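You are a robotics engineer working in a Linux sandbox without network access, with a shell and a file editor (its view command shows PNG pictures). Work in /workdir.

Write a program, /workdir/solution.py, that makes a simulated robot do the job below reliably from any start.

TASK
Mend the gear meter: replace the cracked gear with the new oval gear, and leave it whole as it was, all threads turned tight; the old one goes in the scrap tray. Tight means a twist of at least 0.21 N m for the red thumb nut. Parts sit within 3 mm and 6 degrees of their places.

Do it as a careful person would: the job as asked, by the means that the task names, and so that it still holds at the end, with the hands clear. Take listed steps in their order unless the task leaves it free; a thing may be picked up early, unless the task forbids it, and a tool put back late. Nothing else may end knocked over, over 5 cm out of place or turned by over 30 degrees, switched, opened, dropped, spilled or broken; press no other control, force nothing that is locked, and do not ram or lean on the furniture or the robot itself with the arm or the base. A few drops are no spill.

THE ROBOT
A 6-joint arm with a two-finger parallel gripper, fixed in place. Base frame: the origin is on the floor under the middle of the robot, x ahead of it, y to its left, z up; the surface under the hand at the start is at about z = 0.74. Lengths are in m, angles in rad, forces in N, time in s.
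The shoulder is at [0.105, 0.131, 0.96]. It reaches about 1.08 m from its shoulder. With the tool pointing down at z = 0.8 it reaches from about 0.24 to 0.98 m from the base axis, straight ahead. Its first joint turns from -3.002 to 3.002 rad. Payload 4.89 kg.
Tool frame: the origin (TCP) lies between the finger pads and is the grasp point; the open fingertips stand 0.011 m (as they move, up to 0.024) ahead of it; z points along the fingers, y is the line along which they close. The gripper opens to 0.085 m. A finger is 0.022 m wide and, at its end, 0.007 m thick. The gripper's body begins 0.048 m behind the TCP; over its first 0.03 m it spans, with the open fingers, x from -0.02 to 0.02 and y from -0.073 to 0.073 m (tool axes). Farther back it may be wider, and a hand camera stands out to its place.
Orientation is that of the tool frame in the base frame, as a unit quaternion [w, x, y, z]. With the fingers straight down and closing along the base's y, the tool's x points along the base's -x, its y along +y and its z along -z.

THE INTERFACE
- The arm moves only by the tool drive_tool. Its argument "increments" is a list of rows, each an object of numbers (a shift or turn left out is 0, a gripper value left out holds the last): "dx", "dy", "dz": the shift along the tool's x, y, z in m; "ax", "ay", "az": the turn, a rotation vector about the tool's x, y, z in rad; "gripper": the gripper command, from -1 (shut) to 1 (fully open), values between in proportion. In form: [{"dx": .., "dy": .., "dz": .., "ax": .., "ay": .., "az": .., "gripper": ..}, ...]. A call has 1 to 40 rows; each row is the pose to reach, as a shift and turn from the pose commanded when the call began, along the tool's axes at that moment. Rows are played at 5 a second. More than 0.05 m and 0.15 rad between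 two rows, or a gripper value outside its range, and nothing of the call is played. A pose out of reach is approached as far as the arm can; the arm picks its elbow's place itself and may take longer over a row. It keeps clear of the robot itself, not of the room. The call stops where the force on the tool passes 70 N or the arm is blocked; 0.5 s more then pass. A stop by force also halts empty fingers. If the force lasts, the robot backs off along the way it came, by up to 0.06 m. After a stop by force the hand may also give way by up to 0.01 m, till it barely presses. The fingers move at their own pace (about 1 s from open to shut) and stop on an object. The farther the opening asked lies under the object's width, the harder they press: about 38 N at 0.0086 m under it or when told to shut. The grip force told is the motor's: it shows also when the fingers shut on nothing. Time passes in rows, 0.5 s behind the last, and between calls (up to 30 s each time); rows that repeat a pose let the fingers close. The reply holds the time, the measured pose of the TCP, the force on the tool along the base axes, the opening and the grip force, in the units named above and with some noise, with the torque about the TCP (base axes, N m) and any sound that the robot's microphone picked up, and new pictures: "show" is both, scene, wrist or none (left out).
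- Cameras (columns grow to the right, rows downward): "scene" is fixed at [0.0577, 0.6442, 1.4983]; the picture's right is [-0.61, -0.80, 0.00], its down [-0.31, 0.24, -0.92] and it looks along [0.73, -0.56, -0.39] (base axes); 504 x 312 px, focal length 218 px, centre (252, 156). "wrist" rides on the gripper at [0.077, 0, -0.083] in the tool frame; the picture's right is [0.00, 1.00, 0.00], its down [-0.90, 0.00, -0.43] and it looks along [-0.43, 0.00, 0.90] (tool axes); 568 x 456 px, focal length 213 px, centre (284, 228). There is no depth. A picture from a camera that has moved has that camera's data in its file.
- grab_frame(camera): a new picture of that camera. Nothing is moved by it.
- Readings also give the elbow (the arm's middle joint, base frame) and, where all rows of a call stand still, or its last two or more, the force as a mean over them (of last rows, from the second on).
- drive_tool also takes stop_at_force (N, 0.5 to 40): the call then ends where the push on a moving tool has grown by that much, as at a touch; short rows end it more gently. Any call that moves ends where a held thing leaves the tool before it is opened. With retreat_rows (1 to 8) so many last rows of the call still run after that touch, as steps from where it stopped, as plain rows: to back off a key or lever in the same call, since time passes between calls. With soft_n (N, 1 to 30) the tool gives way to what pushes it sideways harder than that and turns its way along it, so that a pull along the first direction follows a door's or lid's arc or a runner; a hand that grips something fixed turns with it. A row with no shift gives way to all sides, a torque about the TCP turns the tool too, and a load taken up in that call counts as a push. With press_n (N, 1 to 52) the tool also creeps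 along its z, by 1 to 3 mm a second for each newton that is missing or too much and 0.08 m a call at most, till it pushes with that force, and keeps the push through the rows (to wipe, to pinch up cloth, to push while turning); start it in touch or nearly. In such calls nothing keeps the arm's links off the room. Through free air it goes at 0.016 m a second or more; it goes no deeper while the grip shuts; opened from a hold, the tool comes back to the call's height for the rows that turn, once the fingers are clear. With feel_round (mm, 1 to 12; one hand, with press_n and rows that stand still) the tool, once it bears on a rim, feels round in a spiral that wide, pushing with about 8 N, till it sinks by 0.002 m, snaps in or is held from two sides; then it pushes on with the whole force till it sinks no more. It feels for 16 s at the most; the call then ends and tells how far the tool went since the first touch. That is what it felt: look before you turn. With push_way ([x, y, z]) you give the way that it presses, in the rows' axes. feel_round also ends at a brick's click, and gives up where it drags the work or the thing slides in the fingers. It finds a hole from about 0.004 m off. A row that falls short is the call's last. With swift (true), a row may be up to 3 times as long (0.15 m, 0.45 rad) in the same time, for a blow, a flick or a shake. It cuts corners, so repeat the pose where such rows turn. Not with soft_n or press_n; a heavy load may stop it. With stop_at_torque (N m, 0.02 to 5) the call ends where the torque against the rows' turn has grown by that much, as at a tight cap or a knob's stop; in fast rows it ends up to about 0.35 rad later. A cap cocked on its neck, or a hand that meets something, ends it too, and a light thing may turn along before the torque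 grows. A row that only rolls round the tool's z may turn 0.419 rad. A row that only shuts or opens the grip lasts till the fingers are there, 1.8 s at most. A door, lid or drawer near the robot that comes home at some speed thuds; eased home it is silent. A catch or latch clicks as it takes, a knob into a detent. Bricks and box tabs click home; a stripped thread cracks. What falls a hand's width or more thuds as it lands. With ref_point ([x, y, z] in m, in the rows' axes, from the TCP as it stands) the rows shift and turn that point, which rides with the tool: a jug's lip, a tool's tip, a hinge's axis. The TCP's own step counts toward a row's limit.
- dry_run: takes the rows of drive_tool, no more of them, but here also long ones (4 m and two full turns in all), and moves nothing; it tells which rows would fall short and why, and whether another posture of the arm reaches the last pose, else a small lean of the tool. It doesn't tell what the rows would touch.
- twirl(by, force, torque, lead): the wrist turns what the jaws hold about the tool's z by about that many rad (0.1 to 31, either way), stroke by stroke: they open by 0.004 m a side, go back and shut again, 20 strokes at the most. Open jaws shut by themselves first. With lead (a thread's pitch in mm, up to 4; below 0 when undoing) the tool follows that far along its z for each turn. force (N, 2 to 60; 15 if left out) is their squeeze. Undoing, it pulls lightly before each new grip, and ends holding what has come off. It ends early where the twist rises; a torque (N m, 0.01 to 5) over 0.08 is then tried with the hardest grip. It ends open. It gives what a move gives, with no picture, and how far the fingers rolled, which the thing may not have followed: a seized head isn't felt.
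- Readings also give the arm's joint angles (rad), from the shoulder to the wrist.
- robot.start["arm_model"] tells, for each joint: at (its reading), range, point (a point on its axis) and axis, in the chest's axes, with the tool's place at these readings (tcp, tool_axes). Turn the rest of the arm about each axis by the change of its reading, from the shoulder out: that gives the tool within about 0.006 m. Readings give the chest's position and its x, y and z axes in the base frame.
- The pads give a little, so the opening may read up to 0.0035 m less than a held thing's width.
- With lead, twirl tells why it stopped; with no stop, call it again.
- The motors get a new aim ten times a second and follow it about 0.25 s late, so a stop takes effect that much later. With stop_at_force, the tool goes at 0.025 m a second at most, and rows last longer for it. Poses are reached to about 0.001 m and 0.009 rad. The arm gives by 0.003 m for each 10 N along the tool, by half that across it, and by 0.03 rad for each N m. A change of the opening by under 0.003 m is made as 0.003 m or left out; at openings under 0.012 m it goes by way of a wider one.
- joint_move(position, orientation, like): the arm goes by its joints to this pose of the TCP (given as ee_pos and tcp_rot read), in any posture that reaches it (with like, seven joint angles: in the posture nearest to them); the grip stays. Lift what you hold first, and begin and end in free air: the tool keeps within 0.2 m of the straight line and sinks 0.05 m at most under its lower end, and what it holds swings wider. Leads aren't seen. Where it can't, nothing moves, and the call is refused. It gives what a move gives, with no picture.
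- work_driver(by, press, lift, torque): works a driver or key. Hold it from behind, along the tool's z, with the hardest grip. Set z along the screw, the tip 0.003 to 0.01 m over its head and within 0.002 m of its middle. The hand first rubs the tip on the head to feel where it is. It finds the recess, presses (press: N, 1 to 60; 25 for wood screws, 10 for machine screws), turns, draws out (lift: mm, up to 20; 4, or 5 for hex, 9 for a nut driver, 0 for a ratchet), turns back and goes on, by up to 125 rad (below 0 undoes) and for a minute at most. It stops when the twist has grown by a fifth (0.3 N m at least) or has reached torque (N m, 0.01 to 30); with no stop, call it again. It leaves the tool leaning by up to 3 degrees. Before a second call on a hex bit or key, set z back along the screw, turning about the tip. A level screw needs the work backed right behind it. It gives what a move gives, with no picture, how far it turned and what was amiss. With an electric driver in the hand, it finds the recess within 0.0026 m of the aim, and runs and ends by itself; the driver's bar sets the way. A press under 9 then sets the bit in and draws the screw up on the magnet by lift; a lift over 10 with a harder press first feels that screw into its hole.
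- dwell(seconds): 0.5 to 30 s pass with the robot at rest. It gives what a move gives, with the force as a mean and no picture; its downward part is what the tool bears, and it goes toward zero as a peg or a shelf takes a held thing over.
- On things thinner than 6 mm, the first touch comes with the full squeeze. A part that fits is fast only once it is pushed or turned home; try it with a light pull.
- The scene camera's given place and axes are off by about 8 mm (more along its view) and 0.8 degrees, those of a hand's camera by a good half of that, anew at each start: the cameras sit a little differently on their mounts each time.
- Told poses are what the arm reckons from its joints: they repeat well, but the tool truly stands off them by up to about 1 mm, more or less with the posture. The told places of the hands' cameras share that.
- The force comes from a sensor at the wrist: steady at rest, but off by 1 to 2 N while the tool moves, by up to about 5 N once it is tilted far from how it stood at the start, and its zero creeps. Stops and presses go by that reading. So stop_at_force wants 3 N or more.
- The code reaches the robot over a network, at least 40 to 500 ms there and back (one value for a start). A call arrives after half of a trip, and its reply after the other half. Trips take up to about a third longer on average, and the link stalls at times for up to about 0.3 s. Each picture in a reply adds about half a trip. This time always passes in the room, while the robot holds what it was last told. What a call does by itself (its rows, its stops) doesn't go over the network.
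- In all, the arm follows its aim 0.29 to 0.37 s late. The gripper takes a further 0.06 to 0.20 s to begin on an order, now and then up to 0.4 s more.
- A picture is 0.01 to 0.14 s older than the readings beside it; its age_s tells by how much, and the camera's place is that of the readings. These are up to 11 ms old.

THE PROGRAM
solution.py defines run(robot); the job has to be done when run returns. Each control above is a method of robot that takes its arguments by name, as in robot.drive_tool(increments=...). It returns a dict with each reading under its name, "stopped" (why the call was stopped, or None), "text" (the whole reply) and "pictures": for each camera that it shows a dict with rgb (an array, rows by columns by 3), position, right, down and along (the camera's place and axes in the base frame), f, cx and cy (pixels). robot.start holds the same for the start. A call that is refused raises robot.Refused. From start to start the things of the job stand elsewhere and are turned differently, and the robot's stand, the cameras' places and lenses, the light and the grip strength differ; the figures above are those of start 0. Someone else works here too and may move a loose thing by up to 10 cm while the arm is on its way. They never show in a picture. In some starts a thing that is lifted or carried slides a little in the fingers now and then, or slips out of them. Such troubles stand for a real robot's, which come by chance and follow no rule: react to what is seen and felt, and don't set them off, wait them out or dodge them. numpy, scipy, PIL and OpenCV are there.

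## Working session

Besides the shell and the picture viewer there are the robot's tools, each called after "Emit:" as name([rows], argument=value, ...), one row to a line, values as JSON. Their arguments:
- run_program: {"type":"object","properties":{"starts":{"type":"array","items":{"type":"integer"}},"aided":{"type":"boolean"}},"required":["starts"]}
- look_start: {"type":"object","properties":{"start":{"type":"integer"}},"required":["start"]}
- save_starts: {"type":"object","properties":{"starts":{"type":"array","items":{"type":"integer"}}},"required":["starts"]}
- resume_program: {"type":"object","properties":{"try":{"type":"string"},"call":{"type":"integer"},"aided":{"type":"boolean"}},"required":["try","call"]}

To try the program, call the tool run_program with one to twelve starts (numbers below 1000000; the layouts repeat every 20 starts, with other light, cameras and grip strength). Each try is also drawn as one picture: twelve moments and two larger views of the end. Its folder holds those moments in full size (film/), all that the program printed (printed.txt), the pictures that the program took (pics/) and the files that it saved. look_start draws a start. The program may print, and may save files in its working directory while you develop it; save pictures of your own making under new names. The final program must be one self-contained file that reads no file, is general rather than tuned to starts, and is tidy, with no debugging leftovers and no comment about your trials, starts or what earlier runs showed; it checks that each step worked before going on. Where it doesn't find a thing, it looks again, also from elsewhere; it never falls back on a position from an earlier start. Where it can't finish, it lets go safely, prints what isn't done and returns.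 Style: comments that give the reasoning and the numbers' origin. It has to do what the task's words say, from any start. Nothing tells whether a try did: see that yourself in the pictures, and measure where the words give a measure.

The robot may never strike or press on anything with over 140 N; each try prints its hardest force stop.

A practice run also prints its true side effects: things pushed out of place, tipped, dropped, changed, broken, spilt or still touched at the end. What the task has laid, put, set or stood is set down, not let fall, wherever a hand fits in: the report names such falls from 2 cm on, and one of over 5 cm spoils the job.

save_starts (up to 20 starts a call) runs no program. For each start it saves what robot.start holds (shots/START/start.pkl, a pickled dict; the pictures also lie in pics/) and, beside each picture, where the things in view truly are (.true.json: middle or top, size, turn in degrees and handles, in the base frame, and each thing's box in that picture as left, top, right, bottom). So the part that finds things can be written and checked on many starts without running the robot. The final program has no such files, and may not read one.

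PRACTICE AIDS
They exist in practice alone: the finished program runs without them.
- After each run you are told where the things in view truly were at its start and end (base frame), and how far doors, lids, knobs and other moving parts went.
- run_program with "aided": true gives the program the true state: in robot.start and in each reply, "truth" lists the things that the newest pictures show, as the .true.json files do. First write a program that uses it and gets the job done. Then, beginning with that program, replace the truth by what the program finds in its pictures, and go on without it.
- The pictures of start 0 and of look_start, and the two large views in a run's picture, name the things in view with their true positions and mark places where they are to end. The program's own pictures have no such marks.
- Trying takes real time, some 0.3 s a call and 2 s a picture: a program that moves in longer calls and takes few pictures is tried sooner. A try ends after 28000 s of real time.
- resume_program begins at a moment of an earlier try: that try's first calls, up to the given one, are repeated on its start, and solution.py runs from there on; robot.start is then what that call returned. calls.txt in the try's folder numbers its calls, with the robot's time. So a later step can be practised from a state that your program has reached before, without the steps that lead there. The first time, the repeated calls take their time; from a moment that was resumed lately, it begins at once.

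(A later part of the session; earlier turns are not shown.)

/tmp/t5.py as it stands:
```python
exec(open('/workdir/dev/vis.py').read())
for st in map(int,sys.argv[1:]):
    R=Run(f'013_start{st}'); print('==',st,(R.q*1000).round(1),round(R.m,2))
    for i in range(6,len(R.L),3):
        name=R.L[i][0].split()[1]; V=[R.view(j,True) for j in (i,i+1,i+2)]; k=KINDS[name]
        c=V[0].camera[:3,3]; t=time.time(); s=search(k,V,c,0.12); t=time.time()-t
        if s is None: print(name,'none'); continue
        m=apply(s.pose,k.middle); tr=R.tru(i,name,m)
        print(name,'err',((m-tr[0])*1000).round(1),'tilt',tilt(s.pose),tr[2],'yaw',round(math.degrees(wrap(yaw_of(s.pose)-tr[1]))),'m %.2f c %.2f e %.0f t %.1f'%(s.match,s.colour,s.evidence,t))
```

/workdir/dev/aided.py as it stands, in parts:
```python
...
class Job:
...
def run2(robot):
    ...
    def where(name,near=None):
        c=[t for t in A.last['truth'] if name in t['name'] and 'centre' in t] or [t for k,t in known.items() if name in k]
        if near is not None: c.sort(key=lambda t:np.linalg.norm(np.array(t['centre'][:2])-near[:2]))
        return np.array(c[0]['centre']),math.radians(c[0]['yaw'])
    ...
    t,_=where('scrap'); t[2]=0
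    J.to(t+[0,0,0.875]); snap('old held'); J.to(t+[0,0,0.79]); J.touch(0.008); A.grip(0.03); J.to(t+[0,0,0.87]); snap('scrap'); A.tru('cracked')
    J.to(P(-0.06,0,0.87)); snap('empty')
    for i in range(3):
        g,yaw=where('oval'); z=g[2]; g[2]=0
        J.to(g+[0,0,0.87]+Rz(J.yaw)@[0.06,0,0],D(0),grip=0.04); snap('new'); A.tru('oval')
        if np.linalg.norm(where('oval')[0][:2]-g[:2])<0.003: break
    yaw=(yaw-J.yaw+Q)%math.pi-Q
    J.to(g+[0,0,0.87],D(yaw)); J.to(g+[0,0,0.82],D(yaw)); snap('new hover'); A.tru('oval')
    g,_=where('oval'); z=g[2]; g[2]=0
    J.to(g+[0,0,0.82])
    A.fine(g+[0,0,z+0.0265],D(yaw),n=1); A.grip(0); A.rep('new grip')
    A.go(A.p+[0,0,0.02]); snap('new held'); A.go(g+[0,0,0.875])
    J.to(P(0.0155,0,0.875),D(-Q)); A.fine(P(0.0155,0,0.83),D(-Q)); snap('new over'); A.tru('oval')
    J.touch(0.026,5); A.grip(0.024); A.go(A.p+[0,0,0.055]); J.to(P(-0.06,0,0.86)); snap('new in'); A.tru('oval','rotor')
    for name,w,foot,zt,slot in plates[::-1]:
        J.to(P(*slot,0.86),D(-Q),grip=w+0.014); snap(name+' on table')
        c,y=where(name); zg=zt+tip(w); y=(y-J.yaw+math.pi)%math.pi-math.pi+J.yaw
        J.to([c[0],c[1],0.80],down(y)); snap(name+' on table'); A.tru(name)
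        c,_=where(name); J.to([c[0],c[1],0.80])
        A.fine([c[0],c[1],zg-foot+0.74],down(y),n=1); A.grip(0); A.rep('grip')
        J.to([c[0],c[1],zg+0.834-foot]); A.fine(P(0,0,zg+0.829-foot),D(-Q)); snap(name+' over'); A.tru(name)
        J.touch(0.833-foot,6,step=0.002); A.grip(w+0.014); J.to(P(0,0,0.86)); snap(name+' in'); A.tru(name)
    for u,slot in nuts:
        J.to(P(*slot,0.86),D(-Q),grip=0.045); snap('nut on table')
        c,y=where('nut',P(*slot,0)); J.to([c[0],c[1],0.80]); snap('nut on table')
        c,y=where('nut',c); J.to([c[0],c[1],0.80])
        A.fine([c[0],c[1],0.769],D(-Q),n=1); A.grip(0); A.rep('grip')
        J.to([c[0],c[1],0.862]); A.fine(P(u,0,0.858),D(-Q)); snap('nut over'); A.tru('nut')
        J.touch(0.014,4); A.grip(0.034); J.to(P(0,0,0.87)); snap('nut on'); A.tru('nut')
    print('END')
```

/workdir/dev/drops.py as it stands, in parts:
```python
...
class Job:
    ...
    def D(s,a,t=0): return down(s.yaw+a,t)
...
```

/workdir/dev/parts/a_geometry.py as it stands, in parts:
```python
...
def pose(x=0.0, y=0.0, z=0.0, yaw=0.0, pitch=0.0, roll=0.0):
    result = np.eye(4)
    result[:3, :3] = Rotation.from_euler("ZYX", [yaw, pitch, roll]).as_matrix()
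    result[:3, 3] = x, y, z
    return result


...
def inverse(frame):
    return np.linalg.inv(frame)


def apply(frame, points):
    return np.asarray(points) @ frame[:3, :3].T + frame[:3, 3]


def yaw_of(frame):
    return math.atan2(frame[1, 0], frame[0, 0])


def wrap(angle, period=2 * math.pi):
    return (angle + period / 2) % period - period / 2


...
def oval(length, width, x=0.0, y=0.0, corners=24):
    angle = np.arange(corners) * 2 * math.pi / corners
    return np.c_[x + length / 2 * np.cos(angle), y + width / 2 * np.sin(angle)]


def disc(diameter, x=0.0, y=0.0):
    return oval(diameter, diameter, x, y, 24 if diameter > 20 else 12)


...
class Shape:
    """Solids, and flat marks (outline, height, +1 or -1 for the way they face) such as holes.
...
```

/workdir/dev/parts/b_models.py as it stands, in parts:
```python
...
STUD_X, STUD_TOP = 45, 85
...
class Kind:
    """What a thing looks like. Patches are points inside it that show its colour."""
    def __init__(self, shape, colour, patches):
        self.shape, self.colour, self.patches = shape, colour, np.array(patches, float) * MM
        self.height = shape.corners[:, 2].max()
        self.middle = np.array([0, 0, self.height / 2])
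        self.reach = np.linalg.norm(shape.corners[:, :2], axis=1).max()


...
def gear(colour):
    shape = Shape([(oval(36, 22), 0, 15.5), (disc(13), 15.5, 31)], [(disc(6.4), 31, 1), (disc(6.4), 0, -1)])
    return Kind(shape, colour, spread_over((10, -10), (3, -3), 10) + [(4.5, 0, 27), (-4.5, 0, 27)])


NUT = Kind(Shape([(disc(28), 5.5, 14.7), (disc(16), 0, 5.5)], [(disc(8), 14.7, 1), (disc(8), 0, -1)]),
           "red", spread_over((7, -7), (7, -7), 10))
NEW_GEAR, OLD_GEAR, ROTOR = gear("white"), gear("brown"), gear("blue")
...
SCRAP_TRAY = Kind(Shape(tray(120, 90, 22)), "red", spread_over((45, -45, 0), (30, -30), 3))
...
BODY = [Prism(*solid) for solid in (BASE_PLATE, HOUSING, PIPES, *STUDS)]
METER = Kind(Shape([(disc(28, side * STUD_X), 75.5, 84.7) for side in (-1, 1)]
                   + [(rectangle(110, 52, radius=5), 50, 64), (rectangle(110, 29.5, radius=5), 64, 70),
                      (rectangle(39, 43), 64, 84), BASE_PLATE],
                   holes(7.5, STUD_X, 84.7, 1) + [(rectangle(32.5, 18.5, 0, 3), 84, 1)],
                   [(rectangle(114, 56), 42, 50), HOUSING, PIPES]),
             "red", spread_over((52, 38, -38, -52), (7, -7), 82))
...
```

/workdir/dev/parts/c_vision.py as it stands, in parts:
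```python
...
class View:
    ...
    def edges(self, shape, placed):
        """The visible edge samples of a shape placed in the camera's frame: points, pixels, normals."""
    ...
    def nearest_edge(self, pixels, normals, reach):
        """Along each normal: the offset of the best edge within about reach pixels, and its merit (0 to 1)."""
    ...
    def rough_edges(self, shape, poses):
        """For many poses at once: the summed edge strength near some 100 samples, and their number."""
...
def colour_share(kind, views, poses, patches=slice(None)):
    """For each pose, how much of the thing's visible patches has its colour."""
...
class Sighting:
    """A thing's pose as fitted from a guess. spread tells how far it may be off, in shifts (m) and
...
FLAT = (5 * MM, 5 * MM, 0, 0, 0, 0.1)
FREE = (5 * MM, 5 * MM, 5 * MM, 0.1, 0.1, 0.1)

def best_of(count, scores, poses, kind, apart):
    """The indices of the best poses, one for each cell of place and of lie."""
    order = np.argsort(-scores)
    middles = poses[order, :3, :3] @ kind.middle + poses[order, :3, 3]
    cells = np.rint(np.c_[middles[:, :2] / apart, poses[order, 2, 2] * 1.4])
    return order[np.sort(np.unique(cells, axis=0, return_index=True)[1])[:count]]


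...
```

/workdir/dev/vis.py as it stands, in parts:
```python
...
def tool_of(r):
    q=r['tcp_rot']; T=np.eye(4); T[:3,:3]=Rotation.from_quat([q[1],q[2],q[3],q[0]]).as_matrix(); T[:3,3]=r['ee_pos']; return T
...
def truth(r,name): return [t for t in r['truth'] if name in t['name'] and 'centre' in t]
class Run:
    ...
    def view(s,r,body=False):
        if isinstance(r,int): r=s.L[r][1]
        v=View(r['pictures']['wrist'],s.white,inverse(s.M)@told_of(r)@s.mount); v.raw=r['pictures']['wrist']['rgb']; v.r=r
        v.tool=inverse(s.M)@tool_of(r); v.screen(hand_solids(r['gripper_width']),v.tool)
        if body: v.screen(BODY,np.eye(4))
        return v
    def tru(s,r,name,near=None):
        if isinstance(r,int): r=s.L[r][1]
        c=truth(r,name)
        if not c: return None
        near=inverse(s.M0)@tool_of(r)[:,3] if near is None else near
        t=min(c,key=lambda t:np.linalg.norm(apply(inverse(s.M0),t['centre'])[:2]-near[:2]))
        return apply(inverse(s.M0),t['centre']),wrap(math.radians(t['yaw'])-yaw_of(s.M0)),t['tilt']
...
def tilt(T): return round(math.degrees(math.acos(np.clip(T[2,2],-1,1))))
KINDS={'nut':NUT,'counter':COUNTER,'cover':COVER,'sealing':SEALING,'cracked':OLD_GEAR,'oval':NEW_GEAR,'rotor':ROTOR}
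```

View /tmp/a.png

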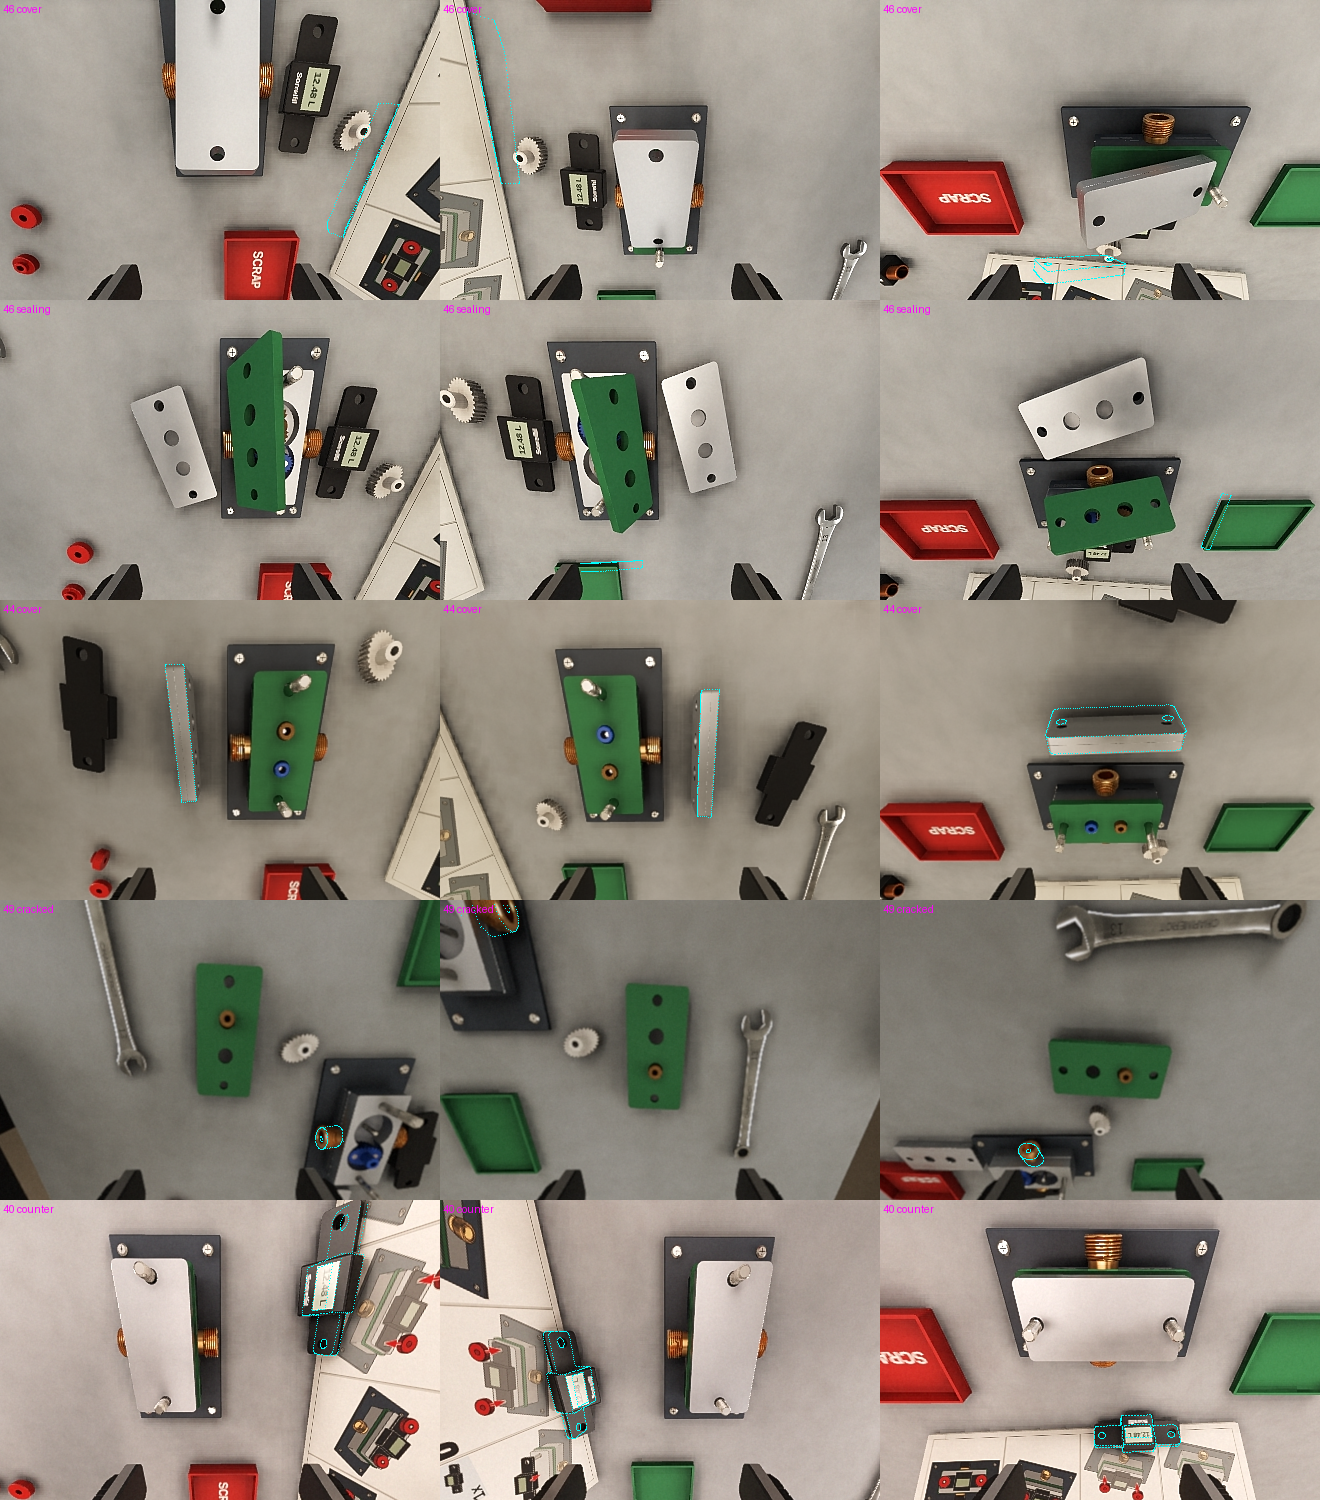

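```bash
cd /workdir && python3 - <<'EOF'
s=open('dev/parts/c_vision.py').read()
a=s.index('def best_of(')
s=s[:a]+'''def best_of(count, scores, poses, kind):
    """The indices of the best poses, but only one for each centimetre of place and each lie."""
    order = np.argsort(-scores)
    middles = poses[order, :3, :3] @ kind.middle + poses[order, :3, 3]
    cells = np.rint(np.c_[middles[:, :2] / 0.01, poses[order, 2, 2] * 1.4])
    return order[np.sort(np.unique(cells, axis=0, return_index=True)[1])[:count]]


def random_poses(kind, near, radius, tumbled, random, count=300000, lies=3000):
    """Poses on the bench or in a tray within radius of near. A part that has tumbled may also be
    on a side or upside down, or lean on something close to where it fell."""
    angles = np.c_[random.uniform(-math.pi, math.pi, lies), np.zeros((lies, 2))]
    leaning = (np.arange(lies) % 2 == 0) & tumbled
    if tumbled:
        angles[:, 2] = random.choice([0, math.pi / 2, math.pi], lies)
        angles[leaning] = random.normal((yaw_of(near), 0, 0), (0.3, 0.3, 1.5), (leaning.sum(), 3))
    turns = Rotation.from_euler("ZYX", angles).as_matrix()
    lowest = (turns[:, 2] @ kind.shape.corners.T).min(1)
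    drawn = random.integers(lies, size=count)
    leaning = leaning[drawn]
    poses = np.tile(np.eye(4, dtype=np.float32), (count, 1, 1))
    poses[:, :3, :3] = turns[drawn]
    poses[:, :2, 3] = near[:2, 3] + np.where(leaning[:, None], random.normal(0, radius / 4, (count, 2)),
                                            random.uniform(-radius, radius, (count, 2)))
    over_meter = (np.abs(poses[:, :2, 3]) < (0.08, 0.05)).all(1) & tumbled
    support = np.where(over_meter, STUD_TOP * MM, np.where(leaning, 0.02, 0.004))
    poses[:, 2, 3] = random.uniform(0, support) - lowest[drawn]
    return poses


def search(kind, views, near, radius, tumbled):
    """The pose that fits best: random poses are sifted by colour, the best of them climb on a
    rough edge score, and the few winners are fitted exactly. None if the colour isn't there."""
    random = np.random.default_rng(0)
    poses = random_poses(kind, near, radius, tumbled, random)
    poses = poses[colour_share(kind, views, poses, slice(2)) > 0.6][:60000]
    if not len(poses):
        return None

    def score(poses):
        strength, count = np.concatenate([sum(view.rough_edges(kind.shape, batch) for view in views)
                                          for batch in np.array_split(poses, len(poses) // 4000 + 1)], axis=1)
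        return strength / (count + 25 * len(views)) * colour_share(kind, views, poses)

    scores, size = score(poses), np.ptp(kind.shape.corners, axis=0)
    levers = np.sqrt(size @ size - size ** 2) / 2  # so that a turn moves the edges as far as a shift does
    scale = MM / np.r_[1, 1, 1, levers] * (1, 1, tumbled, tumbled, tumbled, 1)
    for keep, step in ((400, 8), (300, 6), (200, 5), (100, 4), (60, 3), (40, 3), (30, 2), (20, 1.5), (12, 1)):
        kept = best_of(keep, scores, poses, kind)
        trials = np.repeat(poses[kept], 40, axis=0)
        jitter = random.normal(size=(len(trials), 6)) * scale * step * (random.random((len(trials), 6)) < 0.6)
        middles = trials[:, :3, :3] @ kind.middle + trials[:, :3, 3] + jitter[:, :3]
        trials[:, :3, :3] = trials[:, :3, :3] @ Rotation.from_rotvec(jitter[:, 3:]).as_matrix()
        trials[:, :3, 3] = middles - trials[:, :3, :3] @ kind.middle
        poses, scores = np.r_[poses[kept], trials], np.r_[scores[kept], score(trials)]

    def best_fit(guesses):
        return max((Sighting(kind, views, guess, FREE if tumbled else FLAT) for guess in guesses),
                   key=lambda sighting: sighting.evidence)

    best = best_fit(poses[best_of(8, scores, poses, kind)].astype(float))
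    # Turned end for end or over, most parts look nearly the same: let the details decide.
    twins = [pose(yaw=yaw) for yaw in (0, math.pi)]
    twins += [pose(z=kind.height, roll=math.pi) @ twin for twin in twins if tumbled]
    return best_fit(best.pose @ twin for twin in twins)
'''
open('dev/parts/c_vision.py','w').write(s)
s=open('dev/parts/b_models.py').read()
s=s.replace("        self.reach = np.linalg.norm(shape.corners[:, :2], axis=1).max()\n","")
open('dev/parts/b_models.py','w').write(s)
s=open('/tmp/t5.py').read()
s=s.replace("c=V[0].camera[:3,3];","c=pose(*(V[0].camera[:2,3]+[0.017,0]));").replace("search(k,V,c,0.12)","search(k,V,c,0.12,True)").replace("        print(name,'err'","        if np.abs(m-tr[0]).max()>0.0015 or min(abs(tilt(s.pose)-tr[2]),abs(180-tilt(s.pose)-tr[2]) if name=='sealing' else 99)>4: print(name,'err'")
open('/tmp/t5.py','w').write(s)
EOF
cat > /tmp/t7.py <<'EOF'
exec(open('/workdir/dev/vis.py').read())
# tune nut and gear sizes on upright parts whose height is known
def tune(mk,D,data,colour):
    def fits(d):
        k=mk(d); return k,[Sighting(k,V,T,FLAT).pose for V,T in data]
    def score(d,P):
        k=mk(d); s=[]
        for (V,_),T in zip(data,P):
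            for v in V:
                pts,px,n=v.edges(k.shape,inverse(v.camera)@T); s.append(v.nearest_edge(px,n,0.8)[1])
        return np.concatenate(s).mean()
    for it in range(3):
        k,P=fits(D)
        for key in D:
            for step in (0.5,0.25):
                c=[D[key]-step,D[key],D[key]+step]; D[key]=c[int(np.argmax([score({**D,key:x},P) for x in c]))]
    print(round(score(D,P),3),D)
nut,gr=[],[]
for st in (21,22,24,28,29,30,34):
    R=Run(f'012_start{st}'); print(st,(R.q*1000).round(1),round(R.m,2))
    ix=[i for i,(t,r) in enumerate(R.L) if t=='nut on table']
    for i in ix[::2]:
        c=R.tru(i+1,'nut')[0]; nut.append(([R.view(i),R.view(i+1)],pose(c[0],c[1],0)))
    i=[i for i,(t,r) in enumerate(R.L) if t=='new hover'][0]
    if st!=21:
        c,y,_=R.tru(i,'oval'); gr.append(([R.view(i-1),R.view(i)],pose(c[0],c[1],0.004 if c[2]>0.017 else 0,y)))
tune(lambda d:Kind(Shape([(disc(d['d']),d['l'],d['t']),(disc(16),0,d['l'])],[(disc(d['b']),d['t'],1)]),'red',[(7,7,10)]),dict(d=28,l=5.5,t=14.7,b=8),nut,'red')
tune(lambda d:Kind(Shape([(oval(d['a'],d['b']),d['z'],d['h']),(disc(d['d']),d['h'],d['t'])],[(disc(d['o']),d['t'],1)]),'white',[(7,7,10)]),dict(a=36,b=22,z=0,h=15.5,d=13,t=31,o=6.4),gr,'white')
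EOF
export OMP_NUM_THREADS=1; python3 /tmp/t5.py 40 42 44 46 48 49 55 59 > /tmp/o1 2>&1 & python3 /tmp/t7.py > /tmp/o2 2>&1; wait; cat /tmp/o1 /tmp/o2
```

```text
== 40 [-0.1  2.3  2.3  2.   7.7 -0.  -0.  -0.   0.   1.9] 0.86
== 42 [ 1.1 -0.6 -4.3 12.1 -2.9  3.8  0.5 -0.1  0.   0.4] 0.85
== 44 [-1.6 -1.1 -5.3 -0.8 -2.7  4.4 -0.5 -0.1 -0.   0.4] 0.83
nut err [ 0.3  0.2 -1.7] tilt 86 90 yaw -10 m 0.76 c 1.00 e 171 t 1.4
nut err [-0.3 -0.6 -1.8] tilt 91 90 yaw 171 m 0.76 c 1.00 e 175 t 1.9
cover err [-0.8 -3.9 -0.2] tilt 81 90 yaw 1 m 0.68 c 1.00 e 258 t 3.5
== 46 [ 4.   1.4 -0.   0.9  2.8  2.8 -0.6 -0.4 -0.   1.1] 0.87
== 48 [ 2.1 -2.7  7.9  6.2 -2.7 -2.4  0.1 -0.4  0.   1.1] 0.85
== 49 [ 2.  -0.7  0.3 -0.9  0.4  6.9 -1.  -0.5 -0.   1.8] 0.72
nut err [-0.5 -0.4 -1.6] tilt 4 0 yaw -89 m 0.79 c 1.00 e 137 t 1.5
nut err [-0.3 -0.5 -1.6] tilt 1 0 yaw -108 m 0.78 c 1.00 e 132 t 1.7
sealing err [-0.  -0.6  1.9] tilt 1 0 yaw 180 m 0.75 c 0.99 e 383 t 2.1
cracked err [119.9 120.3  16.2] tilt 78 0 yaw -177 m 0.58 c 1.00 e 79 t 1.0
== 55 [-2.   1.9  0.7 -0.4  5.1 -1.3 -0.4 -0.5 -0.   2.5] 0.74
nut err [-0.6 -0.9 -0.8] tilt 5 0 yaw -154 m 0.79 c 1.00 e 138 t 1.4
nut err [-0.7 -0.8 -1.3] tilt 7 0 yaw 20 m 0.77 c 1.00 e 137 t 1.7
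cracked err [-0.3  3.1  1.1] tilt 121 0 yaw 162 m 0.63 c 0.97 e 91 t 1.0
== 59 [-1.   0.6  1.1  8.5 -0.  -0.2 -0.3  0.1  0.   1.5] 0.79
21 [-1.9 -2.5  1.5  5.7  4.2 -1.8 -1.4  0.5  0.  -0.6] 0.78
22 [-2.5 -3.3  4.9  0.9 -2.5  2.4 -0.1 -0.   0.   1.8] 0.75
24 [-4.8 -3.5  2.5  1.2  0.9 -7.9 -0.1  0.2  0.   1.4] 0.68
28 [ -2.3  -1.5  -3.5   6.3 -10.    1.7  -1.   -0.5   0.   -0.3] 0.84
29 [ 1.3 -1.3 -3.5 -4.4  1.7 -1.1  0.5 -0.4  0.   0.3] 0.83
30 [-0.1 -3.1  6.5 10.8  2.7 -1.7  0.1  0.6  0.   0.6] 0.85
34 [-0.9  2.1 -3.9 -1.4  6.5  3.9  0.5 -0.3  0.   0. ] 0.81
0.791 {'d': 27.5, 'l': 5.75, 't': 14.2, 'b': 8}
0.694 {'a': 37.75, 'b': 23.25, 'z': 1.0, 'h': 16.0, 'd': 12.75, 't': 30.75, 'o': 5.4}
```

```bash
cd /workdir && sed -i 's/(disc(28), 5.5, 14.7), (disc(16), 0, 5.5)\], \[(disc(8), 14.7, 1)/(disc(27.6), 5.7, 14.4), (disc(16), 0, 5.7)], [(disc(8), 14.4, 1)/; s/(oval(36, 22), 0, 15.5), (disc(13), 15.5, 31)\], \[(disc(6.4), 31, 1), (disc(6.4), 0, -1)\]/(oval(37.4, 23), 0, 16), (disc(12.8), 16, 31)], [(disc(5.6), 31, 1), (disc(5.6), 0, -1)]/; s/(disc(28, side \* STUD_X), 75.5, 84.7)/(disc(27.6, side * STUD_X), 75.7, 84.4)/; s/holes(7.5, STUD_X, 84.7, 1)/holes(7.5, STUD_X, 84.4, 1)/' dev/parts/b_models.py && cat > /tmp/t8.py <<'EOF'
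exec(open('/workdir/dev/vis.py').read())
for st in map(int,sys.argv[1:]):
    R=Run(f'012_start{st}'); print('==',st)
    def rep(tag,s,k,i,name):
        if s is None: print(tag,'none'); return
        m=apply(s.pose,k.middle); tr=R.tru(i,name,m)
        print(tag,((m-tr[0])*1000).round(1) if tr else None,'y',round(math.degrees(wrap(yaw_of(s.pose)-tr[1],math.pi if k is not METER else 2*math.pi))) if tr else '','m %.2f c %.2f e %.0f'%(s.match,s.colour,s.evidence),end=' | ')
    mount=R.mount; R.mount=np.eye(4); v=R.view(0); R.mount=mount
    t=time.time(); rep('meter',search(METER,[v],pose(*v.camera[:2,3]),0.35,False),METER,4,'counter')
    V=[R.view(i,True) for i in (1,2,3)]
    rep('gear',search(NEW_GEAR,V,pose(-0.12,0),0.33,False),NEW_GEAR,2,'oval')
    rep('tray',search(SCRAP_TRAY,V,pose(0.1,0),0.33,False),SCRAP_TRAY,3,'scrap'); print(round(time.time()-t,1))
    tags=[t for t,r in R.L]
    i=tags.index('open'); v=R.view(i)
    for k,n,g in ((OLD_GEAR,'cracked',pose(-0.0155,0,0.026)),(ROTOR,'rotor',pose(0.0155,0,0.026,math.pi/2))): rep(n,Sighting(k,[v],g,FLAT),k,i,n)
    i=tags.index('new in'); rep('new in',Sighting(NEW_GEAR,[R.view(i)],pose(-0.0155,0,0.026),(.001,.001,.003,0,0,.1)),NEW_GEAR,i,'oval'); print()
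    for n,z in (('sealing',.042),('cover',.05),('counter',.064)):
        i=tags.index(n+' in'); rep(n+' in',Sighting(KINDS[n],[R.view(i)],pose(z=z),(.001,.001,.003,.03,.03,.02)),KINDS[n],i,n)
    print()
EOF
export OMP_NUM_THREADS=1; python3 /tmp/t8.py 21 22 24 26  > /tmp/o1 2>&1 & python3 /tmp/t8.py 28 29 30 34 36 > /tmp/o2 2>&1; wait; cat /tmp/o1 /tmp/o2 | sed 's/  */ /g'
```

```text
== 21
meter [ 1. 7.4 -31.7] y 0 m 0.74 c 0.94 e 389 | gear [0.3 0.1 1.8] y 0 m 0.72 c 0.91 e 178 | tray [-0. 0.2 0.3] y 0 m 0.71 c 1.00 e 838 | 5.0
cracked [0.9 0.5 0.5] y 2 m 0.53 c 1.00 e 23 | rotor [ 0.7 -0.1 0.5] y 2 m 0.71 c 0.74 e 67 | new in [-0.3 -0.6 1.2] y -1 m 0.61 c 0.83 e 31 | 
sealing in [ 0.1 -0.5 0.8] y 0 m 0.73 c 1.00 e 122 | cover in [-0.3 0.5 1.8] y 0 m 0.82 c 1.00 e 127 | counter in [ 0.6 -0.2 -0.1] y 0 m 0.74 c 1.00 e 135 | 
== 22
meter [ -2. 2.1 -29.3] y 0 m 0.75 c 0.94 e 418 | gear [0.2 0.2 0.5] y 3 m 0.77 c 0.91 e 208 | tray [ 0. -0.4 0.6] y 0 m 0.70 c 1.00 e 798 | 5.1
cracked [ 0.4 -0. 0.5] y -2 m 0.51 c 1.00 e 21 | rotor [ 0.2 -0.1 0.5] y 0 m 0.68 c 0.72 e 62 | new in [-0.3 -0.5 1.5] y 0 m 0.59 c 0.59 e 19 | 
sealing in [-0.7 -0.6 1.2] y 0 m 0.73 c 1.00 e 122 | cover in [ 0.1 -0.3 1.9] y 0 m 0.79 c 1.00 e 120 | counter in [ 0.4 0.3 -0.5] y 0 m 0.74 c 1.00 e 135 | 
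== 24
meter [ -4.2 4. -28.4] y 0 m 0.67 c 0.98 e 321 | gear [ 0.4 -0.9 2.1] y 0 m 0.67 c 0.91 e 166 | tray [0.3 0. 1.2] y 0 m 0.64 c 1.00 e 683 | 4.9
cracked [-0.2 0.3 0.5] y -3 m 0.49 c 1.00 e 18 | rotor [ 0.5 -0.4 0.5] y 4 m 0.57 c 0.66 e 36 | new in [ 0.2 -0.3 0.8] y 1 m 0.59 c 0.63 e 22 | 
sealing in [-0.9 -0.4 2.7] y 0 m 0.68 c 1.00 e 107 | cover in [-0.9 -0.6 3.5] y 0 m 0.73 c 1.00 e 105 | counter in [ 0.7 -0.1 -0.3] y 0 m 0.70 c 1.00 e 121 | 
== 26
meter [221.9 -22.2 -29.9] y -180 m 0.29 c 0.73 e -62 | gear [ 0.4 -0.4 1.5] y -1 m 0.76 c 0.79 e 210 | tray [ 0.1 -0.3 0.1] y 0 m 0.71 c 1.00 e 843 | 5.7
cracked [-0.2 0.4 0.5] y -1 m 0.54 c 1.00 e 23 | rotor [0.6 0.2 0.5] y -1 m 0.68 c 0.71 e 60 | new in [-0.7 -0. 0.7] y 0 m 0.45 c 0.46 e -2 | 
sealing in [-0.5 -0.5 0.7] y 0 m 0.74 c 1.00 e 127 | cover in [-0.4 0. 1.5] y 0 m 0.78 c 1.00 e 119 | counter in [127.1 118.2 69.4] y -1 m 0.29 c 0.00 e -116 | 
== 28
meter [-13.5 -2.7 -29.9] y -178 m 0.74 c 0.98 e 223 | gear [ 0.5 -1.6 2.7] y 0 m 0.72 c 0.81 e 154 | tray [-0.3 -0.1 0.6] y 0 m 0.75 c 1.00 e 951 | 4.7
cracked [-0.8 0.1 0.5] y -1 m 0.58 c 1.00 e 28 | rotor [-0.6 -0. 0.5] y 1 m 0.72 c 0.73 e 68 | new in [-0.4 0.4 1.1] y -2 m 0.53 c 0.62 e 16 | 
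sealing in [-0.1 0.7 0.5] y 0 m 0.76 c 1.00 e 133 | cover in [-0.7 0.7 0.9] y 0 m 0.81 c 1.00 e 126 | counter in [ 0.3 0.2 -0.6] y 0 m 0.78 c 1.00 e 151 | 
== 29
meter [-12.9 -1.5 -27.9] y 2 m 0.48 c 1.00 e 63 | gear [-0.4 0.4 1.5] y 2 m 0.76 c 0.90 e 213 | tray [-0.3 -0.7 0.8] y 0 m 0.74 c 1.00 e 890 | 4.7
cracked [-1.1 0.2 0.5] y -2 m 0.57 c 1.00 e 27 | rotor [-0.6 -0.2 0.5] y -3 m 0.70 c 0.74 e 65 | new in [-0.8 0.7 0.6] y 1 m 0.59 c 0.65 e 24 | 
sealing in [-0.8 0.2 0.8] y 0 m 0.76 c 1.00 e 133 | cover in [-0.5 -0.1 1.6] y -1 m 0.82 c 1.00 e 130 | counter in [-0.2 -0.2 -0.4] y 0 m 0.77 c 1.00 e 144 | 
== 30
meter [ 3. 8.7 -28.8] y 0 m 0.79 c 0.92 e 458 | gear [ 0.2 -1.2 4.1] y -1 m 0.73 c 0.83 e 195 | tray [-0.8 -0.6 2.3] y 0 m 0.72 c 1.00 e 793 | 4.8
cracked [ 0.5 -0.3 0.5] y -1 m 0.59 c 1.00 e 29 | rotor [ 0.6 -0.2 0.5] y 2 m 0.74 c 0.77 e 73 | new in [-0.4 0.1 0.4] y 0 m 0.59 c 0.61 e 21 | 
sealing in [ 0.4 -0.6 0.2] y 0 m 0.78 c 1.00 e 139 | cover in [-0. 0.4 0.1] y 0 m 0.85 c 1.00 e 136 | counter in [ 0.9 -0.4 -0.3] y 0 m 0.80 c 1.00 e 157 | 
== 34
meter [-144.4 127.1 -29.9] y -42 m 0.31 c 0.29 e -181 | gear [0.5 0.2 1.1] y 1 m 0.71 c 0.70 e 182 | tray [ 0.1 -0.4 0.1] y 0 m 0.73 c 1.00 e 857 | 5.0
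cracked [0.1 0. 0.5] y -2 m 0.55 c 1.00 e 25 | rotor [ 0.1 -0.1 0.5] y 1 m 0.68 c 0.74 e 62 | new in [ 0.5 -0.6 1.2] y -1 m 0.58 c 0.56 e 16 | 
sealing in [-0.4 -0.4 0.7] y 0 m 0.75 c 1.00 e 131 | cover in [-1. -0.2 1.4] y 0 m 0.81 c 1.00 e 125 | counter in [ 0.9 0.4 -1. ] y 0 m 0.78 c 1.00 e 148 | 
== 36
meter [ -2.4 1.3 -29.5] y 180 m 0.72 c 1.00 e 181 | gear [0. 0. 1.] y 0 m 0.72 c 0.85 e 187 | tray [ 0.7 -0. 0.6] y 0 m 0.67 c 1.00 e 733 | 5.0
cracked [-1.3 0.5 0.5] y -2 m 0.48 c 0.99 e 17 | rotor [-0.5 -0.2 0.5] y 3 m 0.66 c 0.70 e 58 | new in [ 0.1 -0.3 -0.1] y 0 m 0.51 c 0.39 e -3 | 
sealing in [ 3.6 76.5 30.5] y 0 m 0.66 c 0.00 e -107 | cover in [-1.6 0.4 2.4] y 0 m 0.78 c 1.00 e 118 | counter in [ 12.4 -3.4 -17.4] y -1 m 0.33 c 0.75 e -3 | 
```

```bash
cd /workdir && cat > /tmp/t9.py <<'EOF'
exec(open('/workdir/dev/vis.py').read())
res={}
for st in (21,22,23,24,26,28,29,30,34,36):
    R=Run(f'012_start{st}')
    for i,(t,r) in enumerate(R.L):
        if not('held' in t or ' over' in t) or r['gripper_width']<0.005 or r['grasp_force']<5: continue
        n=t.split()[0]; n={'old':'cracked','new':'oval'}.get(n,n); k=KINDS[n]
        c=truth(r,n)
        if not c: continue
        T=tool_of(r); c=min(c,key=lambda x:np.linalg.norm(np.array(x['centre'])-T[:3,3])); e=apply(inverse(T),c['centre'])
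        nom={'nut':22,'counter':19,'cover':17,'sealing':17.5,'cracked':26,'oval':26}[n]*MM
        v=R.view(i); g=v.tool@pose(z=nom+k.height/2,pitch=math.pi)
        s=Sighting(k,[v],g,(.004,.0005,.004,.01,.1,.01),v.tool,) 
        s=Sighting(k,[v],s.pose,(.004,.0005,.004,.01,.1,.01),v.tool,) 
        h=inverse(v.tool)@s.pose; m=apply(h,k.middle); p=math.degrees(math.asin(h[0,2]))
        res.setdefault(t,[]).append([*((m-e)*1000),abs(p)-c['tilt'],s.match])
        if abs(e[0])>0.001 or abs(e[2]-nom)>0.0018 or c['tilt']>1: print(st,t,'true',((e-[0,0,nom])*1000).round(1),c['tilt'],'est',((m-[0,0,nom])*1000).round(1),round(p,1),round(s.match,2))
for t,a in res.items(): a=np.array(a); print(t,len(a),'mean',a.mean(0).round(2),'sd',a.std(0).round(2))
EOF
python3 /tmp/t9.py | sed 's/  */ /g'
```

```text
21 cover held true [ 1.3 0. -0.2] 0 est [2. 0.6 0.1] -0.3 0.71
22 counter held true [ 1. 0.2 -1.2] 0 est [ 0.7 -0.1 -1.4] -0.3 0.71
23 old held true [ 0.3 -0.4 6.9] 0 est [-3.4 0.5 5.4] 2.5 0.32
23 old held true [0.6 0.6 7. ] 3 est [ 3.7 0.1 -6.8] 8.0 0.29
24 old held true [ 1.1 -0.6 0.1] 0 est [-2.2 0.3 2.9] 3.4 0.53
24 sealing over true [ 0.3 0.1 -2.9] 7 est [-0.2 0.4 -2.9] 0.4 0.58
24 nut over true [ 0.6 -0.1 -5.3] 0 est [ 1.6 -0.3 2.6] -1.5 0.3
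26 counter held true [ 0.7 0.8 -2.1] 0 est [ 1.2 0.1 -1.2] -0.2 0.72
26 counter held true [ 0.5 0.7 -2.1] 0 est [ 2.1 0.5 -2.1] -0.3 0.71
26 cover over true [0.1 1.4 2.3] 0 est [0.9 0.1 1.8] 0.2 0.71
26 nut over true [ 0.2 1. -4. ] 0 est [-0.2 0. -2.3] -1.4 0.77
28 nut held true [ 0. 0.1 -4. ] 0 est [ 0.6 0.1 -2.9] 1.5 0.7
28 counter held true [ 1.1 -0.2 -0.4] 0 est [ 1.9 0.1 -0.4] -0.1 0.75
28 counter held true [ 1.3 0. -0.9] 0 est [ 1.9 0.1 -0.6] -0.3 0.76
28 old held true [-1.1 -0.3 0.5] 0 est [-1.2 0.1 2.5] 2.2 0.63
28 old held true [-1.7 0.1 0.8] 0 est [-2.1 0.4 3.1] 1.9 0.64
29 old held true [ 1.3 -0.2 0.3] 0 est [-1.1 -0.5 2.8] 1.4 0.68
29 sealing over true [-1.2 0.2 0.1] 0 est [-1.1 -0.1 0.4] 0.3 0.76
34 sealing over true [-1. 0.2 0.3] 0 est [-1.2 -0.4 0.8] -0.2 0.72
36 counter held true [-0.2 0.2 -2.2] 0 est [ 0.7 -0.2 -1.7] 0.6 0.64
36 counter held true [-0.1 -0.1 -1.9] 0 est [ 0.9 -0. -2.3] -0.5 0.66
36 counter over true [12.4 0.2 0. ] 11 est [ 1.8 -0.2 -1.9] -2.9 0.28
nut held 40 mean [ 0.54 -0.07 -0.06 2.44 0.69] sd [1.11 0.45 1.06 1.62 0.03]
counter held 19 mean [0.39 0.05 0.03 0.32 0.71] sd [0.57 0.54 0.44 0.21 0.04]
cover held 20 mean [ 0.28 -0.09 -0.13 0.29 0.72] sd [0.53 0.48 0.65 0.2 0.04]
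sealing held 17 mean [ 0.09 -0.04 0.15 0.18 0.76] sd [0.58 0.34 0.38 0.15 0.03]
old held 20 mean [-1.5 0.09 1.44 2.27 0.58] sd [1.46 0.56 3.72 1.14 0.1 ]
new held 10 mean [-1.41 0.18 2.4 2.37 0.6 ] sd [0.83 0.78 1.25 1.19 0.05]
new over 10 mean [-0.06 -0.03 0.2 1.32 0.59] sd [1.22 0.41 1.2 1.36 0.03]
sealing over 8 mean [ 0.17 -0.09 0.39 -0.6 0.73] sd [0.63 0.39 0.3 2.27 0.06]
cover over 10 mean [ 0.21 -0.19 -0.24 0.28 0.72] sd [0.59 0.49 0.74 0.37 0.06]
counter over 9 mean [-0.93 -0.09 -0. -0.67 0.66] sd [3.48 0.39 0.82 2.64 0.14]
nut over 18 mean [ 1.29 -0.26 -0.36 1.57 0.68] sd [1.34 0.45 2.45 1.74 0.1 ]
```

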